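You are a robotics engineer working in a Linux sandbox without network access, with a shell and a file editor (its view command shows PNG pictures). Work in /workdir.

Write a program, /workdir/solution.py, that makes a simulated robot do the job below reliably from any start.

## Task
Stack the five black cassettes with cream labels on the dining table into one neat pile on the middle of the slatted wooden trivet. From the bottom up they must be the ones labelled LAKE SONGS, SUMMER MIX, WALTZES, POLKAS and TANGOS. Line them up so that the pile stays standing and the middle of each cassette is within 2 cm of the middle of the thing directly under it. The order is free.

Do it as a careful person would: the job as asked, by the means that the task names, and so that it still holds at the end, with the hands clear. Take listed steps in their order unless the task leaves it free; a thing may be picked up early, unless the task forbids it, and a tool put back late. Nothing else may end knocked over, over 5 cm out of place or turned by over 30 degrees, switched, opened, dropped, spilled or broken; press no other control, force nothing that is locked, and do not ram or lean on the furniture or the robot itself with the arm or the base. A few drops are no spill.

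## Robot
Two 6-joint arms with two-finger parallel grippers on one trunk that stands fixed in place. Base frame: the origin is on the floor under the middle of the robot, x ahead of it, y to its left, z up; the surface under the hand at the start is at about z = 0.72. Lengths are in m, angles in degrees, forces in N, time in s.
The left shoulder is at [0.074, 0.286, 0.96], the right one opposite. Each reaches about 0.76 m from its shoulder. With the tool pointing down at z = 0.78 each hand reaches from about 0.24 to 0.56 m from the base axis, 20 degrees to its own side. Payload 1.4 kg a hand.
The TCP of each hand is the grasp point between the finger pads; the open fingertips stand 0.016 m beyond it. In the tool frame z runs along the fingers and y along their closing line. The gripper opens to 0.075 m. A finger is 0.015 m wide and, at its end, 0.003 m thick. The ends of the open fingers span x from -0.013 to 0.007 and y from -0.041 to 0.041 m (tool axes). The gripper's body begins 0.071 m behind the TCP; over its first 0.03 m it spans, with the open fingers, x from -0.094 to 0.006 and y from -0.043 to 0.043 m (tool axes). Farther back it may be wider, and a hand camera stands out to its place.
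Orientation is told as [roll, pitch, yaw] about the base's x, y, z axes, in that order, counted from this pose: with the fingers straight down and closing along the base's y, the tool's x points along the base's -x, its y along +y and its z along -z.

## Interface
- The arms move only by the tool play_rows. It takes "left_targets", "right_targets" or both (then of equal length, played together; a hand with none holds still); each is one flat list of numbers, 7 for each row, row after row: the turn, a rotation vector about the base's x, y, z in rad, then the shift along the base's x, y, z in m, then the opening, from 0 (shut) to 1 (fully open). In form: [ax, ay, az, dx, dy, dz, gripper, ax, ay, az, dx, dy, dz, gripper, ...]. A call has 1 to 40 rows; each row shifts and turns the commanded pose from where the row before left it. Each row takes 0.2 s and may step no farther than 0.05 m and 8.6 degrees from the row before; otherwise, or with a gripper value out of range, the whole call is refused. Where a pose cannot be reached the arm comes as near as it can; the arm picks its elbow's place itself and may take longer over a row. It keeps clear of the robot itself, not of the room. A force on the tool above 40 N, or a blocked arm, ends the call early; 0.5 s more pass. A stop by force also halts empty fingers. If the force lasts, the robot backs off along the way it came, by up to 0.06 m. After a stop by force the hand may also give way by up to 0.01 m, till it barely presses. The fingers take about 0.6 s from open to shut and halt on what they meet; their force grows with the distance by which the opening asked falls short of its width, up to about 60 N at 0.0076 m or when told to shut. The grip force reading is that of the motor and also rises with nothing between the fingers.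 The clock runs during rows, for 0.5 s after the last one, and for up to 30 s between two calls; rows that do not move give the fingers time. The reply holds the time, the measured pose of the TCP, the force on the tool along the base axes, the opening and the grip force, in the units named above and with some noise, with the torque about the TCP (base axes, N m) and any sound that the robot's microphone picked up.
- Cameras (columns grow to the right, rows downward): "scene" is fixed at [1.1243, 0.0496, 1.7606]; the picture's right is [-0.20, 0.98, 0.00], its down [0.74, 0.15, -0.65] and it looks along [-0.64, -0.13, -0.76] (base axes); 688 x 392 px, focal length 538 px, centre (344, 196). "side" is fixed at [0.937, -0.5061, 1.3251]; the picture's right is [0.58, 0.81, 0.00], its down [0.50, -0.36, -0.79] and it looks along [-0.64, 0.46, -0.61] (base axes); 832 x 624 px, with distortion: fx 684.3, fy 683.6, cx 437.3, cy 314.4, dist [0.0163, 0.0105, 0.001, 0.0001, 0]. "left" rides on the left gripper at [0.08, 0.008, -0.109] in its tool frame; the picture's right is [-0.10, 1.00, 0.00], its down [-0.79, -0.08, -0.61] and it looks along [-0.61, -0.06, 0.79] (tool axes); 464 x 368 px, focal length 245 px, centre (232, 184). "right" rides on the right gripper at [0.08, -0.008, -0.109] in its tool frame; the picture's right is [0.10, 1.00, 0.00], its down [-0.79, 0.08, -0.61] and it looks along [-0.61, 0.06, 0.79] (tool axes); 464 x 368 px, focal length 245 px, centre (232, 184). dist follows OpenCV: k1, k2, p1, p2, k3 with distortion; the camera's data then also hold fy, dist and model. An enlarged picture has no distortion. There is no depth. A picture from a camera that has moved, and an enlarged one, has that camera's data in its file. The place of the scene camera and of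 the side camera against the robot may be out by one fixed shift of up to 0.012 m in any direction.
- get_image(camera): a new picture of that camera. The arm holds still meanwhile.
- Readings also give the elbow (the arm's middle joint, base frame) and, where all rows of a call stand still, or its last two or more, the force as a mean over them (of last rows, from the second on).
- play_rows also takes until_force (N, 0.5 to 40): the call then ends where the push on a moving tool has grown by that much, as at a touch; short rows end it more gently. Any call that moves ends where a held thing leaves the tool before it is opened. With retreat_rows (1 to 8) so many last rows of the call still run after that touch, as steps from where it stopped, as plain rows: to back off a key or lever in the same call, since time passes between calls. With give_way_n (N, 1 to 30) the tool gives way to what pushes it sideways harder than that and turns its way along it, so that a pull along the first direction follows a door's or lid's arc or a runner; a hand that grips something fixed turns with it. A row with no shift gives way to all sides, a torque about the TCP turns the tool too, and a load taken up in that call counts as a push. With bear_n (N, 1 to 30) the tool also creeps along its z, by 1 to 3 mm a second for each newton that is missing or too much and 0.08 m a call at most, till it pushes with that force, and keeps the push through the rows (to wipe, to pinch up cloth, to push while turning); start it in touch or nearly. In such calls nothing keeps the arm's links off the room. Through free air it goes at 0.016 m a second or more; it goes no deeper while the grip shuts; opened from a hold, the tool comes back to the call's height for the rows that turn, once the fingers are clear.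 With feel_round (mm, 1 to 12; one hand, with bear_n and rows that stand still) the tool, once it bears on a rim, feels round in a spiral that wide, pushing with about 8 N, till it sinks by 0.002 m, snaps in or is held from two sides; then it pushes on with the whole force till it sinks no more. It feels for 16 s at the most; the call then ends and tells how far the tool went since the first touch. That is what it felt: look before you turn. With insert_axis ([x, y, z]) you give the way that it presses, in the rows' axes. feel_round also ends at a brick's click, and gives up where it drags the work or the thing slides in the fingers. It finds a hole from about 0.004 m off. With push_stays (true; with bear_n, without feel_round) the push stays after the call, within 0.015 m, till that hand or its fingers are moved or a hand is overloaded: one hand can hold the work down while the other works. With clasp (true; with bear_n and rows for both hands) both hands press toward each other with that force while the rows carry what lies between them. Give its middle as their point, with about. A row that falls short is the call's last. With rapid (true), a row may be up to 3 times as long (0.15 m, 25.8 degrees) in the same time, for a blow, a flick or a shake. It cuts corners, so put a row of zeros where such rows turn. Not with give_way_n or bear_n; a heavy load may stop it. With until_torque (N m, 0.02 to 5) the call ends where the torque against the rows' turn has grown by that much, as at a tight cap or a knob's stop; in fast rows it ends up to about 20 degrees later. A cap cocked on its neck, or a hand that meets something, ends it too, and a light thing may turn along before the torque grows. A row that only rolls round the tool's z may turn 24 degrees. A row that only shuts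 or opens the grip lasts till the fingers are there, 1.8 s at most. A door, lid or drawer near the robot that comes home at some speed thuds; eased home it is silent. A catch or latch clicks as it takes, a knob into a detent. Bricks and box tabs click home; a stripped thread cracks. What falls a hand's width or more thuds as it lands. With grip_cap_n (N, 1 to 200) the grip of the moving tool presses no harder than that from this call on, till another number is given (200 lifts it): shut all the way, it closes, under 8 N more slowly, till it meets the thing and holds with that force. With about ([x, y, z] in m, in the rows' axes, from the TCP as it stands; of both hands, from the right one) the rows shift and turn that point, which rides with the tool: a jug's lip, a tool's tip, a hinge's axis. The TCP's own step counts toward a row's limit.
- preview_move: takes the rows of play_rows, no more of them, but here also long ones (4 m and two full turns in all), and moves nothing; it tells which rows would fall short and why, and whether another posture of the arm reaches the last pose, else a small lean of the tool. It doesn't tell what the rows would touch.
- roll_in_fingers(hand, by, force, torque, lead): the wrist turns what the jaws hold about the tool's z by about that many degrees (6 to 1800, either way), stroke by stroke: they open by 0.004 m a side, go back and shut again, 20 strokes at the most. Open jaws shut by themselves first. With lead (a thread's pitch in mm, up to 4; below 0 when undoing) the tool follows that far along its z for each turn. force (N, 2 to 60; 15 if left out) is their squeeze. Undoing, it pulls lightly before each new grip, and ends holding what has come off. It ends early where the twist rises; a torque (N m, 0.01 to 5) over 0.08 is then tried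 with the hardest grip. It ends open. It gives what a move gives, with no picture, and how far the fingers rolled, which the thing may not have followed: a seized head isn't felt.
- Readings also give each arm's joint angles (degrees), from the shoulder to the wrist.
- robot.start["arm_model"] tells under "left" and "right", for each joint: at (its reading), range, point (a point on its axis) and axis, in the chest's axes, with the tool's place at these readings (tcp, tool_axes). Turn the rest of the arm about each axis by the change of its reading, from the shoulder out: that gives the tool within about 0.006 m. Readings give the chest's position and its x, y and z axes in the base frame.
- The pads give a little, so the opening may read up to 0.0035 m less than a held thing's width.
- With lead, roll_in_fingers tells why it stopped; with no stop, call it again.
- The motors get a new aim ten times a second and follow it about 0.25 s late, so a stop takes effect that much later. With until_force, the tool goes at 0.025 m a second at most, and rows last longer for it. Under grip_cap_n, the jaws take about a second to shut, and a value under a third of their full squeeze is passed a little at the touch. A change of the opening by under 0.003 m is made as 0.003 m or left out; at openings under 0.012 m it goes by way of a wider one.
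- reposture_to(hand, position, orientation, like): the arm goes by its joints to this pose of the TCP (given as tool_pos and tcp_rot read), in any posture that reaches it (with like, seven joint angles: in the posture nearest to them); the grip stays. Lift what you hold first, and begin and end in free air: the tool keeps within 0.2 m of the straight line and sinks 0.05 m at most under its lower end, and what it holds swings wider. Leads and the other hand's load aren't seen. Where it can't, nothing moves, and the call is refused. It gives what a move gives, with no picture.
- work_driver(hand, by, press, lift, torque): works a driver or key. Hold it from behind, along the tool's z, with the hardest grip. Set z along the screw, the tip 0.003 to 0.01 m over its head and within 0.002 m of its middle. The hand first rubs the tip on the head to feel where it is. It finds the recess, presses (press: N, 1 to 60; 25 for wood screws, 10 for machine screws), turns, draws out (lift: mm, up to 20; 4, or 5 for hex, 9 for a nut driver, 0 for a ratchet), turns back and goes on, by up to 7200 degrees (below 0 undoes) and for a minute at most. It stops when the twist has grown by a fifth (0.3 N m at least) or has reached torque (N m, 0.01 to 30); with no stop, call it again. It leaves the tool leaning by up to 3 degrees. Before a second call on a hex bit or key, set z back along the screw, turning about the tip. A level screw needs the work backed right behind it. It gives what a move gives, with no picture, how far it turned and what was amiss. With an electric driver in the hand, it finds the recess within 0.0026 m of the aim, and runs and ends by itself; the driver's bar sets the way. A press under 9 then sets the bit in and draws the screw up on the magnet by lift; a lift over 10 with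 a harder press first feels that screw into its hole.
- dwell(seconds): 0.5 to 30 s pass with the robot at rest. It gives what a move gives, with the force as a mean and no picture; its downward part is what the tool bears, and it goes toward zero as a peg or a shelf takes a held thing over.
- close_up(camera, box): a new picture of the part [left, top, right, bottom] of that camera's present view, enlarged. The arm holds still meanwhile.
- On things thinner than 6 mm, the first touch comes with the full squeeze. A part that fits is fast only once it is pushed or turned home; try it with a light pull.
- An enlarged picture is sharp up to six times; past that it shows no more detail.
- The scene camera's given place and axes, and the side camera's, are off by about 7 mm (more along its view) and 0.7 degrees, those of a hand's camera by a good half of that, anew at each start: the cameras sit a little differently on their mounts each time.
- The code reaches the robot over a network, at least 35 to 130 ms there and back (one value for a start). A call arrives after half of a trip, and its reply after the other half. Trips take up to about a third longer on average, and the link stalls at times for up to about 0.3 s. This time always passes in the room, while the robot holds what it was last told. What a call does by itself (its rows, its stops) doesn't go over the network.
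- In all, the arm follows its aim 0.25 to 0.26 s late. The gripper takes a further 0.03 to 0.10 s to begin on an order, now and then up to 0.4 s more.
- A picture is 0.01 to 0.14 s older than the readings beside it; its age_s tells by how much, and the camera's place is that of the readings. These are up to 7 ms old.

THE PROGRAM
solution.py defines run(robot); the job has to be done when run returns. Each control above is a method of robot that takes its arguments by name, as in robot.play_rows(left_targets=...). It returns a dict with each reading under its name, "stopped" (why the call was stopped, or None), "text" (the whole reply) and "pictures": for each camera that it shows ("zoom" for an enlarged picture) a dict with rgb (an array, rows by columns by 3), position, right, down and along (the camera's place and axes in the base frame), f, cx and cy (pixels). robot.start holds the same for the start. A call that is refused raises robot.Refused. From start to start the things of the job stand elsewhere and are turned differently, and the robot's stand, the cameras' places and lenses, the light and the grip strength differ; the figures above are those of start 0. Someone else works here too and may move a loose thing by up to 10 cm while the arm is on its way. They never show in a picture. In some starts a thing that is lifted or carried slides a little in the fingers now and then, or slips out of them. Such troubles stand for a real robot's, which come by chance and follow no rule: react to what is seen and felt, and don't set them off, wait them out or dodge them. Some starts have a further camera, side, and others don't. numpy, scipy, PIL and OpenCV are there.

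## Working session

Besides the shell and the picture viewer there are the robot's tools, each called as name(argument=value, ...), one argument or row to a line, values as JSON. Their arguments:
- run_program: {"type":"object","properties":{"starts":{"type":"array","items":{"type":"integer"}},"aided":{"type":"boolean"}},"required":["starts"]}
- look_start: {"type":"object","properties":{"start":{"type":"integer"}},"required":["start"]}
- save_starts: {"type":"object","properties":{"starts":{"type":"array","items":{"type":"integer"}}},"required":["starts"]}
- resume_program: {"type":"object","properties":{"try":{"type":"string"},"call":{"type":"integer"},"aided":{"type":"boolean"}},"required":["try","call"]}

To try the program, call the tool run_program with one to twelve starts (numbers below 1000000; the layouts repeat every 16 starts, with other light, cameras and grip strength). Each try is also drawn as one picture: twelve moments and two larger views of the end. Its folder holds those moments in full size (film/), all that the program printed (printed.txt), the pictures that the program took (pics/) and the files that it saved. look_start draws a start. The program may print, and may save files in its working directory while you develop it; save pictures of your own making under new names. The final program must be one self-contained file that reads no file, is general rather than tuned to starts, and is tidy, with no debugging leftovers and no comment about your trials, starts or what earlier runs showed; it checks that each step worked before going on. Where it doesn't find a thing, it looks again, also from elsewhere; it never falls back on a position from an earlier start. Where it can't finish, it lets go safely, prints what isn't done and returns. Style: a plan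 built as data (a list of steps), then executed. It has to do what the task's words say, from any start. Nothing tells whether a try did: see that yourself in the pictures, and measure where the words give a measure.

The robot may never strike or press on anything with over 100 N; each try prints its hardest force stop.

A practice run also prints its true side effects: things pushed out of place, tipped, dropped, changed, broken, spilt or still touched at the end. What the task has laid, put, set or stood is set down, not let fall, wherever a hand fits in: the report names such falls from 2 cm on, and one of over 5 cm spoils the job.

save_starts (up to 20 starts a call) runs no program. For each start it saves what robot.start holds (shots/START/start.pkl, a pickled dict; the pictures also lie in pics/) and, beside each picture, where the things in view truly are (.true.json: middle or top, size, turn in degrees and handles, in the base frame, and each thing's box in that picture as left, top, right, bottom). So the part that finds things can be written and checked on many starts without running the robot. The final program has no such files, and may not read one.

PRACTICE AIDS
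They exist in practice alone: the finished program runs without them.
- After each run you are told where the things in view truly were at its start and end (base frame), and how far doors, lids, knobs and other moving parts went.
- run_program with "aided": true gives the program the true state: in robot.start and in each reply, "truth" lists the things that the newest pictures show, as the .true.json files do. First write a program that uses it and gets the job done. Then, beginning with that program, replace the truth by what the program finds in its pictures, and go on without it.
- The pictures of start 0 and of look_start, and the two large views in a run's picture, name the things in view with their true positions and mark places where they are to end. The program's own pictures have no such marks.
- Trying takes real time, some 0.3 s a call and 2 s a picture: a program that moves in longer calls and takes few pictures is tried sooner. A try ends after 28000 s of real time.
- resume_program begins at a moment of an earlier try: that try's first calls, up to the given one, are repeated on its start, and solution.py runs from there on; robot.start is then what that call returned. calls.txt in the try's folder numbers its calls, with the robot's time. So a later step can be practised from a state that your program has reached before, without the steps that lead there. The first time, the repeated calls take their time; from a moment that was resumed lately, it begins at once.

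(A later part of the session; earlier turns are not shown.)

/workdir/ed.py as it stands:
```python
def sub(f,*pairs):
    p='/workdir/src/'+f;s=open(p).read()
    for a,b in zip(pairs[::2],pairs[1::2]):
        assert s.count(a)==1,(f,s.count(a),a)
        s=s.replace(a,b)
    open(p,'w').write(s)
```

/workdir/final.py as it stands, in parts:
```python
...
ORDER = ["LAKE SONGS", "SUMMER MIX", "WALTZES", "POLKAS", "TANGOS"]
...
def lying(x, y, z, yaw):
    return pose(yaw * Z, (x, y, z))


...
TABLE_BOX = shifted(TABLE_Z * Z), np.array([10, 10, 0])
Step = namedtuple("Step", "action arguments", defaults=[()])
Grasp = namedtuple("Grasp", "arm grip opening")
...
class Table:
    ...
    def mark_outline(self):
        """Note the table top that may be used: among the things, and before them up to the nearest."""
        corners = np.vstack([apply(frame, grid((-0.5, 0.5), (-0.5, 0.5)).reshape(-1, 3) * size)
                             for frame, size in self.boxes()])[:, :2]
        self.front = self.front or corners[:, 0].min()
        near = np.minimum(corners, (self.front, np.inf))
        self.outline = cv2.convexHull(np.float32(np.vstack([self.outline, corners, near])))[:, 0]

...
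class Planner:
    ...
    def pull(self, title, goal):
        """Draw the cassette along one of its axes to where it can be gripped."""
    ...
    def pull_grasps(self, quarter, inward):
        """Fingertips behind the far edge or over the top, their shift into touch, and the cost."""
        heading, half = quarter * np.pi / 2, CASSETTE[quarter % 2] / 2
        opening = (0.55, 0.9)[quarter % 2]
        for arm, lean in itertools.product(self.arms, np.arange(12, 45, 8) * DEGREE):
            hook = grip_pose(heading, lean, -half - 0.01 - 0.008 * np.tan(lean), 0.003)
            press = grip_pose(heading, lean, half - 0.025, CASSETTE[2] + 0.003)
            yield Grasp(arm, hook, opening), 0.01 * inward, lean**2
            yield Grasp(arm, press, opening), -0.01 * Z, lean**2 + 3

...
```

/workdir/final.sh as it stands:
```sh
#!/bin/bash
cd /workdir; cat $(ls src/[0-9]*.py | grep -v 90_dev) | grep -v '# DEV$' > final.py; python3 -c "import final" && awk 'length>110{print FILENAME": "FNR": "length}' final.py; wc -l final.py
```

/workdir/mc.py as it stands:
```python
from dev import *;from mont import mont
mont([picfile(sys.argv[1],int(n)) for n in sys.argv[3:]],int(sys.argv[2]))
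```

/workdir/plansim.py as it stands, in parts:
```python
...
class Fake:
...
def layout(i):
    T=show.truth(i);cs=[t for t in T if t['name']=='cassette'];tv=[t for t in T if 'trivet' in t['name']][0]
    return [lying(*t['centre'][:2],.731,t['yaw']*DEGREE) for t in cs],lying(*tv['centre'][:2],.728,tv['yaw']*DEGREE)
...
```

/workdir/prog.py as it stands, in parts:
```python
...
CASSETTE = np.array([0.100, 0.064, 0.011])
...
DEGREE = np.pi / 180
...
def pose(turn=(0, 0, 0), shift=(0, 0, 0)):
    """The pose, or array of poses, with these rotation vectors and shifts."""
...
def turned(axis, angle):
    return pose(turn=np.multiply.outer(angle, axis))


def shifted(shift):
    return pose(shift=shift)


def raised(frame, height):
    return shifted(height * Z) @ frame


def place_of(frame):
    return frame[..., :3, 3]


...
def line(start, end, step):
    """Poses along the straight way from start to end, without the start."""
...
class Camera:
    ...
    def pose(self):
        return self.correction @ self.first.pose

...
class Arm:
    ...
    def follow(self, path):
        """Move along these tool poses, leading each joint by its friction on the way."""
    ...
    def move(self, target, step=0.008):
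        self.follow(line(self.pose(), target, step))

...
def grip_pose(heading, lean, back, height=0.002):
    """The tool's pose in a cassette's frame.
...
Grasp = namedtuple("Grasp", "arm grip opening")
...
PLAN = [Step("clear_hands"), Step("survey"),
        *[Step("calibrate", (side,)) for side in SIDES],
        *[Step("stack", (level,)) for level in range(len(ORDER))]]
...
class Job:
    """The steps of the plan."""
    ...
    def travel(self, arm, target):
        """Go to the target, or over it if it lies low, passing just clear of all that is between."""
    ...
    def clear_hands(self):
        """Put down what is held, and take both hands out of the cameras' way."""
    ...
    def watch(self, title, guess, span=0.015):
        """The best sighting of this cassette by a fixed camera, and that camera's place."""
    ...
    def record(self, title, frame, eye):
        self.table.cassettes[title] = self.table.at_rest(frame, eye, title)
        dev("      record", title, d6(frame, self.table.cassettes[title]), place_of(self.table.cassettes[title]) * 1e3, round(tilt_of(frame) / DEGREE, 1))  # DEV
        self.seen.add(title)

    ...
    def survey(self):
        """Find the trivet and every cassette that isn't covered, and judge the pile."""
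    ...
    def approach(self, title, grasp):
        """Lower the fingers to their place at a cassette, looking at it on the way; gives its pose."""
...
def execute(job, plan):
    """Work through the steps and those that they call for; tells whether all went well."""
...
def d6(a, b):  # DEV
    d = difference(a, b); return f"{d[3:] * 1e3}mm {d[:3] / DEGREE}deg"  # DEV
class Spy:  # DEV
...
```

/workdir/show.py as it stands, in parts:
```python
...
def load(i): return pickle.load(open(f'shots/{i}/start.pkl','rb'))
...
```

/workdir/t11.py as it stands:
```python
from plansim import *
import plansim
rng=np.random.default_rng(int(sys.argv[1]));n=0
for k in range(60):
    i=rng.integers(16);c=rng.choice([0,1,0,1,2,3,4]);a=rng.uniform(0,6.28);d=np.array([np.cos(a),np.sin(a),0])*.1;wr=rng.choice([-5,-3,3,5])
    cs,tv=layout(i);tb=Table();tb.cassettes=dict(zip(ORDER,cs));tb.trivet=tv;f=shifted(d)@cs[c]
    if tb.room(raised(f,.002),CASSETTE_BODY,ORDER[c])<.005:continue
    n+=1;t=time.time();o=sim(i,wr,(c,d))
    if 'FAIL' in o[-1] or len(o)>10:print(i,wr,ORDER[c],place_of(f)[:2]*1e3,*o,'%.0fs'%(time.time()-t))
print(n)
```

```bash
cd /workdir && for s in 135 142; do echo "== $s"; grep -B22 -A10 "did not get down" runs/025_start$s/dev.txt | grep -v "placed\|travel" | cut -c1-190; done
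```

```text
== 135
53    down [ 1.1 -0.7  0.1]mm [-0.  -0.1  0.1]deg
54    dragged [3.9 0.1 1.3]mm [-0.1 -0.7  0.3]deg [3.6, -0.6, -0.7]
57       reset [-0.7  0.5 -1.3]mm [-0.1  0.4  0.1]deg -> [-0.2 -0.  -1.4]mm [-0.   0.3  0. ]deg
59       record TANGOS [ 0.6 -0.   0.8]mm [ 0.1 -0.1  0. ]deg [ 404.6 -264.2  731. ] 0.1
60       record POLKAS [ 0.3 -0.1  0.3]mm [ 0.1 -0.   0. ]deg [375.5 -59.4 731. ] 0.1
61       record WALTZES [-0.2  0.1 -0.3]mm [ 0.2  0.  -0. ]deg [466.2 103.9 731. ] 0.2
62       record SUMMER MIX [0. 0. 0.]mm [ 0.  -0.2  0. ]deg [ 598.  -295.4  731. ] 0.2
63       record LAKE SONGS [-0.4  0.4 -0.6]mm [ 0.1  0.1 -0. ]deg [543.9 268.4 731. ] 0.1
64    trivet scene 0.83 0.83 0.0
64    way LAKE SONGS None 5.22 ['take', 'put'] heading -25 inward 0.0
64    approach LAKE SONGS left lean 48 [-32.5   0.    5.4]
67       record LAKE SONGS [-0.5  0.6 -0.9]mm [ 0.2  0.1 -0. ]deg [543.9 268.4 731. ] 0.2
67    guide LAKE SONGS 2.0 [-4.9 -1.6 -1.8]mm [ 0.6  1.1 -0.7]deg True
71    guide LAKE SONGS 1.75 [1.7 0.6 1.2]mm [ 0.  -0.1  0.1]deg True
73       settle [-0.9  0.1 -4.1]mm [-0.1  0.4  0.1]deg [ 0.  -0.5  0.   0.1  0.   0. ] [  8.3  72.9  47.4  68.7 -43.6 102.3]
74       settle [-1.2  0.3 -1.8]mm [-0.2  0.4  0. ]deg [-0.1 -0.6  0.3 -0.4  0.1 -0.2] [  8.3  72.7  47.2  69.3 -43.6 102.5]
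75       settle [-2.2 -0.4 -3.7]mm [-0.1  0.2  0.1]deg [-0.  -0.2 -1.1  0.8  0.1  0.1] [  8.2  72.1  48.9  67.8 -43.6 102.2]
76       settle [1.2 0.6 2.9]mm [ 0.  -0.3 -0. ]deg [-0.1  0.  -0.3  0.1  0.1 -0.1] [  8.3  71.9  47.6  68.9 -43.6 102.4]
77       settle [1.8 0.5 4.1]mm [-0.1 -0.   0.2]deg [-0.1 -0.2  0.6 -0.6  0.2  0.1] [  8.3  72.3  46.7  69.6 -43.6 102.1]
77 SETBACK take the fingers did not get down beside LAKE SONGS 
79       reset [ 0.7 -1.4 -0.5]mm [ 0.1 -0.2 -0.1]deg -> [ 0.2 -0.9 -0.4]mm [ 0.  -0.2 -0.1]deg
80       record TANGOS [ 0.4 -0.   0.6]mm [ 0.  -0.1  0. ]deg [ 404.6 -264.1  731. ] 0.1
81       record POLKAS [ 0.2 -0.1  0.3]mm [ 0.2 -0.   0. ]deg [375.5 -59.4 731. ] 0.2
82       record WALTZES [-0.2  0.1 -0.2]mm [ 0.2  0.  -0. ]deg [466.2 103.9 731. ] 0.2
83       record SUMMER MIX [0.  0.  0.1]mm [ 0.  -0.2  0. ]deg [ 598.  -295.4  731. ] 0.2
84       record LAKE SONGS [-0.5  0.6 -0.9]mm [ 0.2  0.1 -0. ]deg [543.9 268.4 731. ] 0.2
85    trivet scene 0.83 0.83 0.0
85    way LAKE SONGS None 5.91 ['drag'] heading -25 inward 0.0
85    approach LAKE SONGS left lean 12 [-63.3   0.    8.7]
== 142
168       settle [ 0.4  1.  -0.1]mm [ 0.1 -0.1  0.1]deg [ 0.1 -0.2 -0.2 -0.1 -0.1 -0. ] [ 29.6  60.7  65.7  29.  -16.7  27.9]
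169       feel 0.0 [0.  0.3 1.6]mm [0.2 0.  0. ]deg [-4.5, -2.8, 0.6]
170       feel 0.002 [0.3 1.4 0.3]mm [ 0.1 -0.2  0.2]deg [-2.7, -1.1, 0.2]
171       feel 0.004 [1.6 0.4 0.2]mm [ 0.2 -0.4  0.1]deg [0.3, -0.1, 1.1]
175       reset [-1.3 -0.5 -0.6]mm [-0.1  0.2  0.1]deg -> [-0.9  0.4 -0.3]mm [0.  0.2 0.2]deg
176       record TANGOS [ 0.1 -0.   0.1]mm [ 0.1 -0.1  0. ]deg [ 418.5 -183.7  731. ] 0.1
177       record POLKAS [ 0.5 -0.2  0.5]mm [ 0.1 -0.   0. ]deg [330.7 -30.5 731. ] 0.1
178       record WALTZES [-0.  0. -0.]mm [ 0.1 -0.   0. ]deg [362.9 151.1 731. ] 0.1
179       record SUMMER MIX [-0.6  0.3 -0.8]mm [-0.1  0.1 -0. ]deg [566.5 -48.2 750. ] 0.2
179    way WALTZES None 1.2 ['take', 'put'] heading -5 inward 0.0026
179    approach WALTZES right lean 32 [16.2 -0.   7.2]
181    guide WALTZES 2.0 [-0.6 -0.2  2.1]mm [0.8 0.4 0.1]deg True
185    guide WALTZES 2.0 [ 1.2 -1.1 -0.2]mm [ 0.  -0.  -0.1]deg True
187       settle [0.1 1.5 1.3]mm [ 0.4 -0.3  0.1]deg [ 0.   0.2 -0.6  0.4 -0.  -0. ] [ 50.9  56.8  76.   23.   21.  -36.9]
188       settle [-0.4  1.6  0.9]mm [ 0.4 -0.4  0.2]deg [-0.1  0.3 -0.9  0.8  0.1 -0. ] [ 50.9  56.8  76.2  22.8  21.  -36.9]
189       settle [-0.3  1.1  1.4]mm [0.1 0.  0. ]deg [-0.1  0.2 -0.4  0.1 -0.  -0.1] [ 50.9  57.   75.5  23.8  21.1 -36.8]
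190       settle [0.8 2.1 2.6]mm [ 0.2 -0.1 -0. ]deg [-0.1  0.1  0.1 -0.1 -0.  -0.2] [ 50.8  57.1  75.1  24.   21.1 -36.8]
191       settle [2.2 1.5 3.1]mm [ 0.2 -0.1 -0.1]deg [ 0.   0.1  0.5 -0.4  0.  -0.1] [ 50.7  57.   75.   24.1  21.  -36.9]
191 SETBACK take the fingers did not get down beside WALTZES 
193       reset [-1.4  0.2  1.1]mm [ 0.2 -0.  -0.3]deg -> [-1.   0.4  1. ]mm [ 0.1 -0.1 -0.2]deg
194       record TANGOS [ 0.2 -0.1  0.2]mm [ 0.1 -0.1  0. ]deg [ 418.5 -183.7  731. ] 0.1
195       record POLKAS [ 0.4 -0.2  0.4]mm [ 0.1 -0.   0. ]deg [330.7 -30.5 731. ] 0.1
196       record WALTZES [ 0.1 -0.   0.1]mm [ 0.1 -0.   0. ]deg [362.9 151.1 731. ] 0.1
197       record SUMMER MIX [-0.7  0.4 -1. ]mm [-0.1  0.1 -0. ]deg [566.5 -48.2 750. ] 0.2
197    way WALTZES None 1.74 ['take', 'put'] heading -5 inward 0.0026
197    approach WALTZES right lean 44 [ 7.5 -0.   6. ]
```

```bash
cd /workdir && grep -E "record SUMMER|guide SUMMER|down|dragged" runs/025_start125/dev.txt | awk '$1>=83 && $1<=466' | cut -c1-140; python3 mc.py 025_start125 4 114 118 128 144 147 151 177 445
```

```text
86    guide SUMMER MIX 2.0 [-0.4  2.8  0.9]mm [-0.2  0.2  0.1]deg True
111       record SUMMER MIX [-0.1 -0.2 -0.1]mm [-0. -0. -0.]deg [ 683.1 -281.4  731. ] 0.0
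114    guide SUMMER MIX 2.0 [ 0.7 -0.7  0.3]mm [-0.1 -0.  -0.1]deg True
118    guide SUMMER MIX 1.91 [-0.7 -1.5  0.7]mm [-0.  -0.1 -0.1]deg True
122    down [-1.   0.6 -1.4]mm [-0.1  0.2 -0.1]deg
123    dragged [-1.1 -1.4 -0.8]mm [ 0.   0.  -0.1]deg [-3.0, -1.1, -0.2]
144       record SUMMER MIX [-0.2 -0.4 -0.4]mm [-0. -0. -0.]deg [ 683.4 -281.4  731. ] 0.0
147    guide SUMMER MIX 2.0 [ 0.6 -0.5 -0.4]mm [-0.1 -0.1 -0.1]deg True
151    guide SUMMER MIX 1.95 [-0.8  0.1  0.6]mm [ 0.   0.1 -0. ]deg True
155    down [-1.1 -0.6 -1.2]mm [-0.   0.2 -0.2]deg
156    dragged [ 1.2 -2.1 -1.4]mm [-0.3 -0.  -0.2]deg [-1.4, -0.4, 0.1]
177       record SUMMER MIX [-0.2 -0.5 -0.5]mm [-0.1  0.   0. ]deg [ 684.2 -281.4  731. ] 0.1
180    guide SUMMER MIX 2.0 [ 0.4  1.9 -0.8]mm [-0. -0.  0.]deg True
184    guide SUMMER MIX 1.88 [-0.4 -2.1  1.1]mm [ 0.1 -0.1 -0.1]deg True
187    down [-0.4 -0.2 -1.7]mm [0.  0.2 0. ]deg
188    dragged [ 0.6 -2.1 -0.6]mm [-0.2  0.3 -0.1]deg [2.4, -0.7, -1.3]
209       record SUMMER MIX [-0.2 -0.4 -0.4]mm [-0.1  0.   0. ]deg [ 684.8 -281.3  731. ] 0.1
212    guide SUMMER MIX 2.0 [ 0.5  1.3 -0.2]mm [-0.1 -0.   0.1]deg True
216    guide SUMMER MIX 1.83 [-0.7 -1.3 -0. ]mm [ 0.1 -0.  -0.1]deg True
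219    down [0.2 0.  0.8]mm [ 0.  -0.1 -0.1]deg
220    dragged [-0.7  0.1 -1.8]mm [-0.1  0.4  0. ]deg [0.5, 0.4, -1.3]
241       record SUMMER MIX [-0.2 -0.4 -0.4]mm [-0.1  0.   0. ]deg [ 684.3 -281.3  731. ] 0.1
244    guide SUMMER MIX 2.0 [ 0.2  1.5 -0.2]mm [ 0.  -0.   0.1]deg True
248    guide SUMMER MIX 1.91 [-0.4 -1.7  0.4]mm [ 0.  -0.1 -0.1]deg True
253    down [-0.9 -0.5 -1.5]mm [ 0.   0.4 -0. ]deg
254    dragged [ 1.7 -0.2 -1.1]mm [-0.1 -0.1 -0.1]deg [0.3, 0.1, -0.6]
275       record SUMMER MIX [-0.1 -0.2 -0.2]mm [-0. -0. -0.]deg [ 683.6 -281.7  731. ] 0.1
278    guide SUMMER MIX 2.0 [ 0.3 -0.8 -0.1]mm [-0.1  0.  -0.1]deg True
282    guide SUMMER MIX 1.83 [-0.4  0.6  0.6]mm [-0.1 -0.1  0. ]deg True
287    down [ 1.3 -0.3  1.2]mm [ 0.1 -0.2  0.1]deg
288    dragged [-0.4 -2.8 -2.6]mm [-0.   0.4  0.1]deg [-0.1, 0.4, -0.9]
309       record SUMMER MIX [-0.2 -0.6 -0.5]mm [-0.1  0.   0. ]deg [ 685.3 -281.5  731. ] 0.1
312    guide SUMMER MIX 2.0 [ 0.7  0.7 -0.5]mm [-0.1 -0.   0. ]deg True
316    guide SUMMER MIX 1.88 [-0.8 -1.9  0.4]mm [ 0.  -0.  -0.1]deg True
319    down [-0.5  0.2 -1.8]mm [-0.1  0.2 -0.1]deg
320    dragged [ 2.5 -1.7 -0.5]mm [ 0.  -0.4 -0.2]deg [-1.7, -0.3, -1.5]
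341       record SUMMER MIX [-0.2 -0.5 -0.4]mm [-0.1  0.   0. ]deg [ 686.8 -281.5  731. ] 0.1
344    guide SUMMER MIX 2.0 [0.6 1.1 0. ]mm [-0.  -0.1  0. ]deg True
348    guide SUMMER MIX 1.86 [-0.6 -1.6  0.3]mm [ 0.1  0.  -0.2]deg True
351    down [-0.1  1.  -1.5]mm [-0.  -0.   0.1]deg
352    dragged [ 1.7 -2.  -1.4]mm [ 0.1 -0.2  0. ]deg [-0.8, 0.5, 1.6]
373       record SUMMER MIX [-0.2 -0.5 -0.5]mm [-0.1  0.   0. ]deg [ 689.3 -281.6  731. ] 0.1
376    guide SUMMER MIX 2.0 [ 0.3  1.4 -0.4]mm [-0.1 -0.   0. ]deg True
380    guide SUMMER MIX 1.86 [-0.4 -1.1  0.1]mm [ 0.1 -0.  -0.1]deg True
387    down [-0.9  0.2 -1.2]mm [-0.1  0.1  0.1]deg
388    dragged [ 0.1  0.6 -0.3]mm [-0.3  0.2 -0.2]deg [-0.6, -0.4, 1.1]
409       record SUMMER MIX [-0.2 -0.6 -0.5]mm [-0.1  0.   0. ]deg [ 689.5 -281.6  731. ] 0.1
412    guide SUMMER MIX 2.0 [ 0.6  1.1 -0. ]mm [-0.  -0.1  0.1]deg True
416    guide SUMMER MIX 1.89 [-0.7 -1.5  0.4]mm [ 0.1 -0.  -0.1]deg True
423    down [-1.2  0.5 -0.2]mm [-0.   0.2  0.1]deg
424    dragged [-0.  -0.2 -0.4]mm [-0.1  0.3  0.1]deg [1.4, 0.9, -2.8]
445       record SUMMER MIX [-0.3 -0.7 -0.6]mm [-0.1  0.1  0. ]deg [ 645.3 -282.5  731. ] 0.1
448    guide SUMMER MIX 2.0 [-0.2  0.4  0.2]mm [-0.1  0.   0. ]deg True
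452    guide SUMMER MIX 1.99 [-0.3 -0.1  0.3]mm [-0.  -0.1 -0.2]deg True
456    down [ 0.4 -0.7  0.4]mm [ 0.1 -0.1 -0. ]deg
457    dragged [ 0.7 -1.  -0.4]mm [-0.2 -0.1  0. ]deg [-3.6, -0.4, 1.2]
465       record SUMMER MIX [-0.1 -0.1 -0.1]mm [-0.1  0.   0. ]deg [ 573.8 -270.   731. ] 0.1
```

View /workdir/pics/a.png

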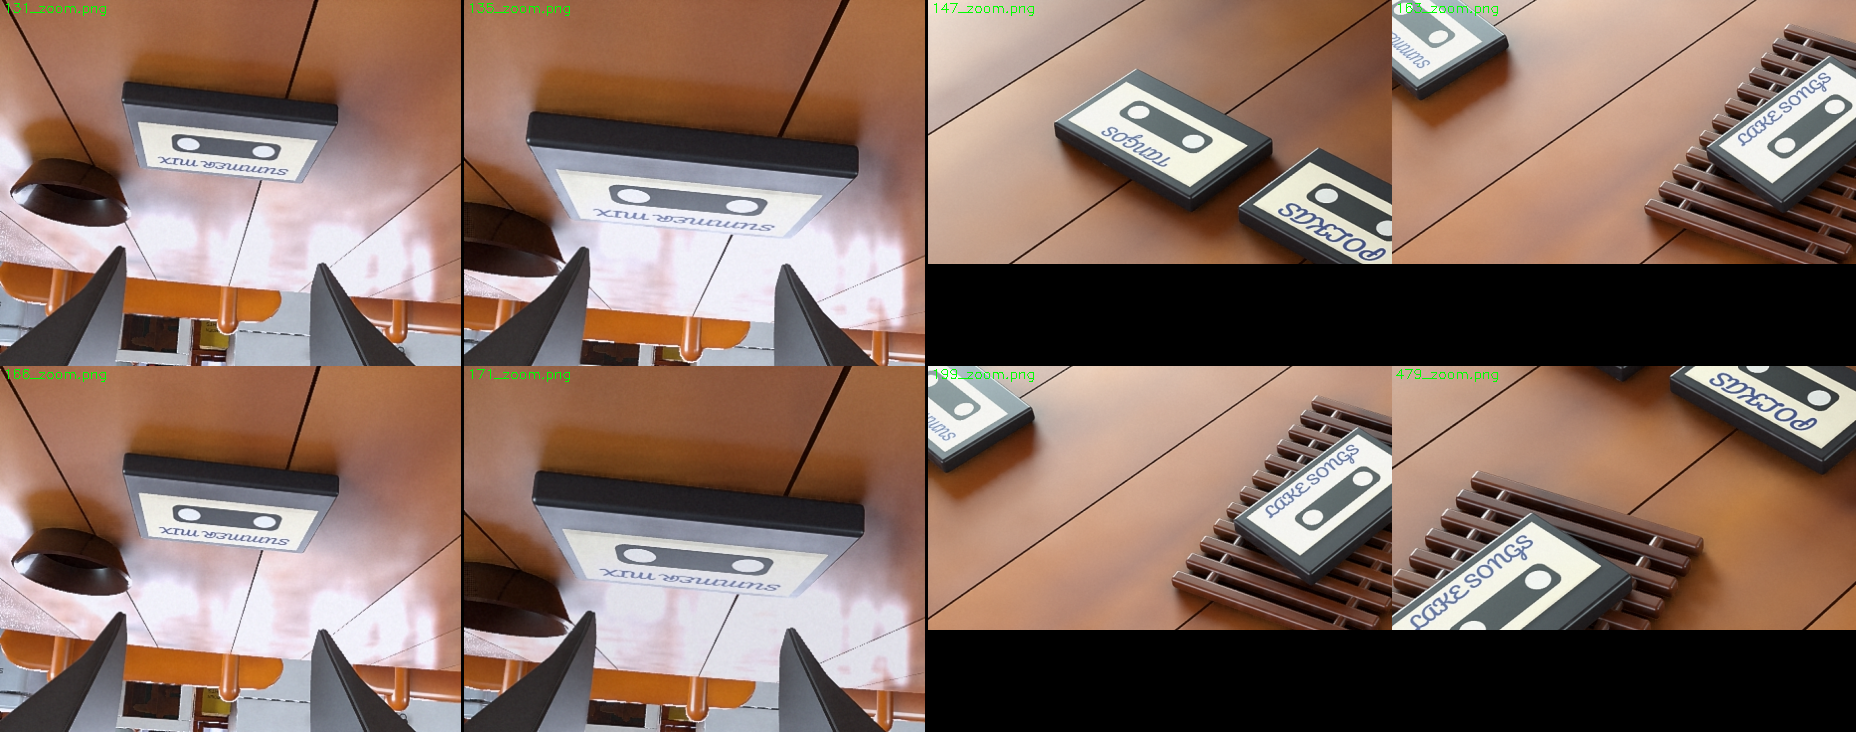

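```bash
cd /workdir && cat > test_press.py <<'E'


def run(robot):
    robot = Spy(robot)
    job = Job(robot)
    execute(job, PLAN[:4])
    title, arm, table = "SUMMER MIX", job.arms["right"], job.table
    def press(lean, inset, depth, length, apart, opening=0.9):
        frame = table.cassettes[title]
        quarter = max((1, 3), key=lambda q: (frame @ turned(Z, q * np.pi / 2))[0, 0])
        inward = (frame @ turned(Z, quarter * np.pi / 2))[:3, 0] * (-1, -1, 0)
        grip = grip_pose(quarter * np.pi / 2, lean * DEGREE, 0.032 - inset, CASSETTE[2] + 0.003)
        try:
            job.approach(title, Grasp(arm, grip, opening))
            stops = shifted([0 * Z, -depth * Z, -depth * Z + length * inward, -0.002 * Z + length * inward]) @ arm.pose()
            lag = None
            if apart:
                arm.move(stops[1], 0.006); lag = d6(stops[1], arm.pose())
                arm.follow(line(stops[1], stops[2], 0.006))
            else:
                arm.follow(np.vstack([line(a, b, 0.006) for a, b in zip(stops[:2], stops[1:])]))
            end = d6(stops[2], arm.pose()); force = arm.reply["right_ft_force"]
            arm.move(stops[3])
            job.travel(arm, raised(shifted(0.08 * inward) @ arm.pose(), 0.08))
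            seen, eye = job.watch(title, frame, 0.05)
            job.record(title, seen.pose, eye)
            print(f"lean {lean} inset {inset} depth {depth} length {length} apart {apart} x {frame[0, 3]:.3f} moved {(place_of(table.cassettes[title]) - place_of(frame))[:2] * 1e3} lag {lag} end {end} {force}")
        except Exception as e:
            print(lean, inset, depth, length, "failed", e); job.clear_hands(); job.survey()
    def out(x):
        for _ in range(3):
            gap = x - table.cassettes[title][0, 3]
            if gap > 0.012:
                press(32, 0.022, 0.01, -min(gap + 0.005, 0.05), True)
    for config in [(44, .025, .01, .04, False), (44, .025, .01, .04, True), (44, .035, .01, .04, True), (44, .025, .016, .04, True),
                   (40, .025, .01, .04, True), (40, .018, .01, .04, True), (36, .018, .01, .04, True), (36, .018, .01, .04, False),
                   (36, .013, .01, .04, True), (48, .025, .01, .04, True)]:
        out(0.655)
        press(*config)
    job.clear_hands()
E
cat prog.py test_press.py > solution.py
```

```text
(no output)
```

run_program(
  starts=[125,55],
)

```text
start 125: the program ran to its end; ended at 376 s after 304 calls; force stops 0; side effects: none; picture: runs/026_start125/film.png
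truly, at the start (base frame, m): cassette middle [0.55, 0.324, 0.725], turned -90.0 degrees; slatted trivet middle [0.593, -0.013, 0.724], turned -163.0 degrees; cassette middle [0.615, -0.34, 0.725], turned -90.0 degrees; cassette middle [0.423, 0.146, 0.725], turned -90.0 degrees; cassette middle [0.393, -0.017, 0.725], turned -90.0 degrees; cassette middle [0.403, -0.139, 0.725], turned -90.0 degrees
truly, at the end (base frame, m): cassette middle [0.55, 0.324, 0.725], turned -90.0 degrees; slatted trivet middle [0.593, -0.013, 0.724], turned -163.0 degrees; cassette middle [0.663, -0.346, 0.725], turned -101.0 degrees; cassette middle [0.423, 0.146, 0.725], turned -90.0 degrees; cassette middle [0.393, -0.017, 0.725], turned -90.0 degrees; cassette middle [0.403, -0.139, 0.725], turned -90.0 degrees
g [3.6 0.5 6.8]mm [-0.  -0.7  0.1]deg end [7.2 0.3 6. ]mm [-0.1 -1.6 -0. ]deg [2.1, -0.2, 0.0]
lean 44 inset 0.035 depth 0.01 length 0.04 apart True x 0.647 moved [ 3.2 -0.1] lag [5.5 0.3 8.5]mm [-0.  -1.2  0.1]deg end [6.9 0.1 7.9]mm [-0.1 -1.5  0.3]deg [-3.4, -0.2, 1.2]
lean 44 inset 0.025 depth 0.016 length 0.04 apart True x 0.650 moved [ 5.3 -0.2] lag [10.2 -0.5 12.8]mm [-0.1 -2.2 -0. ]deg end [ 3.  -0.3  2.3]mm [ 0.  -0.6  0.1]deg [-4.4, 1.3, 1.6]
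lean 40 inset 0.025 depth 0.01 length 0.04 apart True x 0.655 moved [-32.4   1.9] lag [6.4 0.3 7.9]mm [-0.2 -1.4 -0.1]deg end [10.2 -0.6  7.7]mm [-0.2 -2.2  0.3]deg [-0.6, 0.2, 1.7]
lean 32 inset 0.022 depth 0.01 length -0.03692893246777384 apart True x 0.623 moved [41.  -2.2] lag [ 3.8 -0.2  9.4]mm [-0.1 -0.8  0. ]deg end [ 6.5 -1.5  8.4]mm [ 0.1 -1.4  0. ]deg [-3.2, 1.1, 2.8]
lean 40 inset 0.018 depth 0.01 length 0.04 apart True x 0.664 moved [-31.7   2.3] lag [6.6 0.2 7.8]mm [-0.1 -1.2  0.1]deg end [ 9.4 -0.6  8.1]mm [-0.1 -2.  -0. ]deg [2.5, -1.3, 0.6]
lean 32 inset 0.022 depth 0.01 length -0.027645096328985482 apart True x 0.632 moved [34.5 -2.3] lag [6.4 0.6 9.1]mm [-0.2 -1.5  0. ]deg end [ 8.9 -0.9  8.8]mm [-0.1 -1.9  0. ]deg [-1.8, 0.7, 2.7]
lean 36 inset 0.018 depth 0.01 length 0.04 apart True x 0.667 moved [-31.4   2. ] lag [5.4 0.3 9. ]mm [-0.1 -1.   0. ]deg end [10.5 -0.1  8.1]mm [-0.1 -2.3  0.2]deg [1.9, 0.5, 2.1]
lean 32 inset 0.022 depth 0.01 length -0.02446706687232247 apart True x 0.636 moved [28.6 -1.9] lag [5.  0.4 9.4]mm [-0.1 -1.1  0.1]deg end [5.1 0.  9.2]mm [-0.  -0.9 -0. ]deg [-4.5, 0.7, 1.8]
lean 36 inset 0.018 depth 0.01 length 0.04 apart False x 0.664 moved [-32.6   1.3] lag None end [ 8.4 -2.   8.2]mm [-0.1 -2.  -0.2]deg [-1.9, -0.2, 2.2]
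lean 32 inset 0.022 depth 0.01 length -0.028421347566001006 apart True x 0.632 moved [33.1 -5.1] lag [5.4 0.9 9.2]mm [-0.1 -1.   0.1]deg end [5.6 0.  8.5]mm [-0.1 -1.  -0.2]deg [-9.6, 0.5, 2.7]
lean 36 inset 0.013 depth 0.01 length 0.04 apart True x 0.665 moved [-32.1   4. ] lag [4.1 0.4 7.4]mm [-0.1 -1.1  0. ]deg end [ 8.4 -2.1  7.2]mm [-0.2 -1.8  0.1]deg [-0.5, 0.2, 1.5]
lean 32 inset 0.022 depth 0.01 length -0.027440600865694772 apart True x 0.633 moved [30.  -5.8] lag [ 3.4 -1.2  7.5]mm [ 0. -1. -0.]deg end [ 5.3 -0.5  7.5]mm [-0.  -1.2  0.2]deg [-6.4, 1.1, 1.2]
lean 48 inset 0.025 depth 0.01 length 0.04 apart True x 0.663 moved [0.1 0. ] lag [ 5.3 -0.4  7.9]mm [-0.  -1.4  0. ]deg end [-1.9 -1.9 -2.8]mm [-0.2 -0.1 -0.2]deg [-0.6, -0.7, -1.7]

start 55: the program ran to its end; ended at 416 s after 344 calls; force stops 0; side effects: none; picture: runs/026_start55/film.png
truly, at the start (base frame, m): cassette middle [0.583, 0.26, 0.725], turned -90.0 degrees; slatted trivet middle [0.682, 0.013, 0.724], turned 144.0 degrees; cassette middle [0.613, -0.299, 0.725], turned -90.0 degrees; cassette middle [0.482, 0.097, 0.725], turned -90.0 degrees; cassette middle [0.392, -0.065, 0.725], turned -90.0 degrees; cassette middle [0.421, -0.268, 0.725], turned -90.0 degrees
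truly, at the end (base frame, m): cassette middle [0.583, 0.26, 0.725], turned -90.0 degrees; slatted trivet middle [0.682, 0.013, 0.724], turned 144.0 degrees; cassette middle [0.647, -0.315, 0.725], turned -144.0 degrees; cassette middle [0.482, 0.097, 0.725], turned -90.0 degrees; cassette middle [0.392, -0.065, 0.725], turned -90.0 degrees; cassette middle [0.421, -0.268, 0.725], turned -90.0 degrees
deg end [5.1 0.2 6.1]mm [-0.1 -1.1 -0.1]deg [0.9, 0.3, 1.0]
lean 32 inset 0.022 depth 0.01 length -0.018884118759044385 apart True x 0.641 moved [22.  -3.4] lag [ 3.9 -0.1  8.8]mm [-0.1 -1.  -0.1]deg end [ 2.7 -0.3  9. ]mm [-0.2 -0.6  0.1]deg [-10.5, 0.4, 2.6]
lean 44 inset 0.025 depth 0.016 length 0.04 apart True x 0.663 moved [7.2 0.1] lag [ 9.2 -0.8 12.7]mm [ 0.1 -2.3 -0. ]deg end [ 3.5 -1.8  2.3]mm [-0.1 -1.2 -0. ]deg [4.9, -0.8, -1.1]
lean 40 inset 0.025 depth 0.01 length 0.04 apart True x 0.670 moved [-28.3  -0.7] lag [3.8 1.2 8.3]mm [-0.1 -1.1  0.1]deg end [ 6.3 -1.9  7.8]mm [-0.2 -1.8 -0.2]deg [0.6, 0.1, 0.5]
lean 32 inset 0.022 depth 0.01 length -0.01798531253893276 apart True x 0.642 moved [20.8 -5. ] lag [ 5.1 -0.1  8.9]mm [ 0.  -1.5  0.1]deg end [ 4.2 -0.1  9.2]mm [-0.2 -1.2  0.2]deg [-5.3, 0.9, 1.6]
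lean 40 inset 0.018 depth 0.01 length 0.04 apart True x 0.663 moved [-26.3   1.3] lag [ 5.3 -0.4  8.6]mm [-0.1 -1.2 -0.2]deg end [ 8.5 -4.1  8. ]mm [-0.5 -2.1 -0.5]deg [3.9, 0.6, 1.9]
lean 32 inset 0.022 depth 0.01 length -0.023535154327987248 apart True x 0.636 moved [ 21.6 -10.4] lag [ 3.9 -0.3  9. ]mm [-0.1 -0.9 -0.2]deg end [5.1 0.9 8.7]mm [-0.4 -1.1  0.1]deg [-14.0, -0.1, 2.3]
lean 36 inset 0.018 depth 0.01 length 0.04 apart True x 0.658 moved [-22.7  11.2] lag [3.1 0.3 6.9]mm [-0.1 -1.   0. ]deg end [ 6.4 -1.5  6.1]mm [-0.6 -1.4  0. ]deg [2.9, -0.4, 1.6]
lean 32 inset 0.022 depth 0.01 length -0.024619257622047416 apart True x 0.635 moved [ 19.9 -17.3] lag [ 2.7 -1.1  9.2]mm [-0.4 -0.8  0. ]deg end [5.  0.4 9.8]mm [-0.2 -1.1 -0. ]deg [0.7, 0.3, 2.1]
lean 36 inset 0.018 depth 0.01 length 0.04 apart False x 0.655 moved [-21.6  24.9] lag None end [ 6.8 -4.8  8.2]mm [-1.  -1.9 -0.3]deg [8.2, 1.1, 0.2]
lean 32 inset 0.022 depth 0.01 length -0.026321717845748212 apart True x 0.634 moved [ 18.  -18.6] lag [ 3.4 -1.7  9.1]mm [-0.5 -0.9 -0. ]deg end [4.3 0.3 9.8]mm [-0.4 -1.   0. ]deg [7.5, 0.4, -0.4]
lean 36 inset 0.013 depth 0.01 length 0.04 apart True x 0.652 moved [-20.5  24.2] lag [ 4.7 -0.9  9.6]mm [-0.7 -1.1 -0.2]deg end [ 9.2 -4.4  9.4]mm [-1.  -1.9 -0.5]deg [6.8, 0.5, 1.9]
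lean 32 inset 0.022 depth 0.01 length -0.02882292053666746 apart True x 0.631 moved [ 18.1 -20.5] lag [0.9 0.6 7.4]mm [-0.1 -0.2 -0. ]deg end [2.  2.3 7.4]mm [-0.3 -0.6  0.1]deg [-16.0, -1.8, 2.9]
lean 48 inset 0.025 depth 0.01 length 0.04 apart True x 0.649 moved [ 0.1 -0. ] lag [5.9 1.1 9.2]mm [-0.1 -1.3  0. ]deg end [-1.  -0.4 -0.1]mm [-0.4  0.3 -0. ]deg [2.4, 0.0, -1.7]
```

```bash
cd /workdir && cp final.py solution.py
```

```text
(no output)
```

```bash
cd /workdir && cmp solution.py final.py && echo "solution is clean final"; grep -h "^lean 4" runs/026*/printed.txt | cut -c1-85; cat > /tmp/e.py <<'E'
import sys;sys.path.insert(0,'/workdir')
from ed import sub
sub('50_plan.py',
'press = grip_pose(heading, lean, half - 0.025, CASSETTE[2] + 0.003)','press = grip_pose(heading, min(lean, PAD_LEAN), half - 0.016, CASSETTE[2] + 0.003)',
'''Step = namedtuple("Step"''','''# The most that the tool may lean for the fingertips to take a thing along by friction.
PAD_LEAN = 38 * DEGREE
Step = namedtuple("Step"''')
E
python3 /tmp/e.py && ./build.sh && ./final.sh && cp final.py solution.py && (for s in 1 2; do OMP_NUM_THREADS=1 timeout 500 python3 t11.py $s > /tmp/o$s.txt 2>&1 & done; wait; cat /tmp/o[12].txt | cut -c1-200)
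cat > t31.py <<'E'
from plansim import *
for wr in (-6,-3,0,3,6):
    out=[]
    for y in (-.45,-.35,-.27,-.15):
        job=Job(Fake(show.load(13)));cs,tv=layout(13);tb=job.table
        tb.cassettes=dict(zip(ORDER,cs));tb.trivet=shifted(.2*Y)@tv
        for a in job.arms.values():a.calibration[3]=wr*DEGREE;a.calibration[6]=wr*.0044
        for x in np.arange(.73,.6,-.005):
            tb.cassettes['SUMMER MIX']=lying(x,y,.731,-np.pi/2);tb.mark_outline()
            if job.planner.pull('SUMMER MIX',None).cost<np.inf:break
        out.append((y,round(float(x),3)))
    print(wr,out)
E
python3 t31.py
```

```text
solution is clean final
lean 44 inset 0.025 depth 0.01 length 0.04 apart False x 0.660 moved [ 1.6 -0.1] lag 
lean 44 inset 0.025 depth 0.01 length 0.04 apart True x 0.662 moved [-14.8   1.2] lag
lean 44 inset 0.035 depth 0.01 length 0.04 apart True x 0.647 moved [ 3.2 -0.1] lag [
lean 44 inset 0.025 depth 0.016 length 0.04 apart True x 0.650 moved [ 5.3 -0.2] lag 
lean 40 inset 0.025 depth 0.01 length 0.04 apart True x 0.655 moved [-32.4   1.9] lag
lean 40 inset 0.018 depth 0.01 length 0.04 apart True x 0.664 moved [-31.7   2.3] lag
lean 48 inset 0.025 depth 0.01 length 0.04 apart True x 0.663 moved [0.1 0. ] lag [ 5
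lean 44 inset 0.025 depth 0.01 length 0.04 apart False x 0.664 moved [-37.   -0.4] la
lean 44 inset 0.025 depth 0.01 length 0.04 apart True x 0.664 moved [ 3.7 -0.2] lag [
lean 44 inset 0.035 depth 0.01 length 0.04 apart True x 0.668 moved [-26.5  -0.2] lag
lean 44 inset 0.025 depth 0.016 length 0.04 apart True x 0.663 moved [7.2 0.1] lag [ 
lean 40 inset 0.025 depth 0.01 length 0.04 apart True x 0.670 moved [-28.3  -0.7] lag
lean 40 inset 0.018 depth 0.01 length 0.04 apart True x 0.663 moved [-26.3   1.3] lag
lean 48 inset 0.025 depth 0.01 length 0.04 apart True x 0.649 moved [ 0.1 -0. ] lag [
1448 final.py
7 -5 SUMMER MIX [ 708.1 -329.9] pull75:Ll36/8.9 Ll48/6.4 FAIL there is no way to move SUMMER MIX 2s
8 5 WALTZES [174.2 122. ] Ll44/3.5 Sr28/1.1 FAIL there is no way to move WALTZES 1s
44
8 -3 WALTZES [168.8 107.2] pull30:Ll28/4.0 Ll44/2.3 Sr32/1.4 FAIL there is no way to move WALTZES 2s
13 -5 SUMMER MIX [ 708.6 -304.7] pull30:Ll28/5.5 Ll44/3.8 FAIL there is no way to move SUMMER MIX 2s
8 -3 TANGOS [ 183.8 -208.5] pull30:Ll28/4.0 Ll44/2.3 Sr32/1.4 Wr32/1.2 Pr36/1.3 FAIL there is no way to move TANGOS 1s
13 -5 SUMMER MIX [ 712.9 -360.4] pull30:Ll28/5.5 Ll44/3.8 FAIL there is no way to move SUMMER MIX 2s
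44
-6 [(-0.45, 0.665), (-0.35, 0.685), (-0.27, 0.685), (-0.15, 0.665)]
-3 [(-0.45, 0.68), (-0.35, 0.695), (-0.27, 0.7), (-0.15, 0.68)]
0 [(-0.45, 0.69), (-0.35, 0.71), (-0.27, 0.71), (-0.15, 0.69)]
3 [(-0.45, 0.69), (-0.35, 0.71), (-0.27, 0.71), (-0.15, 0.69)]
6 [(-0.45, 0.69), (-0.35, 0.71), (-0.27, 0.71), (-0.15, 0.69)]
```

```bash
cd /workdir && cmp solution.py final.py && wc -l solution.py && python -c "import ast;ast.parse(open('solution.py').read())" && ls
```

```text
1448 solution.py
__pycache__
build.sh
dev.py
dev.txt
ed.py
exp.py
final.py
final.sh
keep
keep_016.py
kin.py
mc.py
meas.pkl
mont.py
nearD.pkl
o1.txt
o2.txt
pics
plansim.py
prog.py
reach.py
rect.py
rep.sh
runs
shots
show.py
solution.py
src
start0
state0.pkl
t1.py
t10.py
t11.py
t12.py
t13.py
t14.py
t15.py
t16.py
t17.py
t18.py
t19.py
t2.py
t20.py
t21.py
t22.py
t23.py
t24.py
t25.py
t26.py
t27.py
t28.py
t29.py
t3.py
t30.py
t31.py
t4.py
t5.py
t6.py
t7.py
t8.py
t9.py
test_drop.py
test_noside.py
test_press.py
texts.pkl
vis0.py
vis1.py
```

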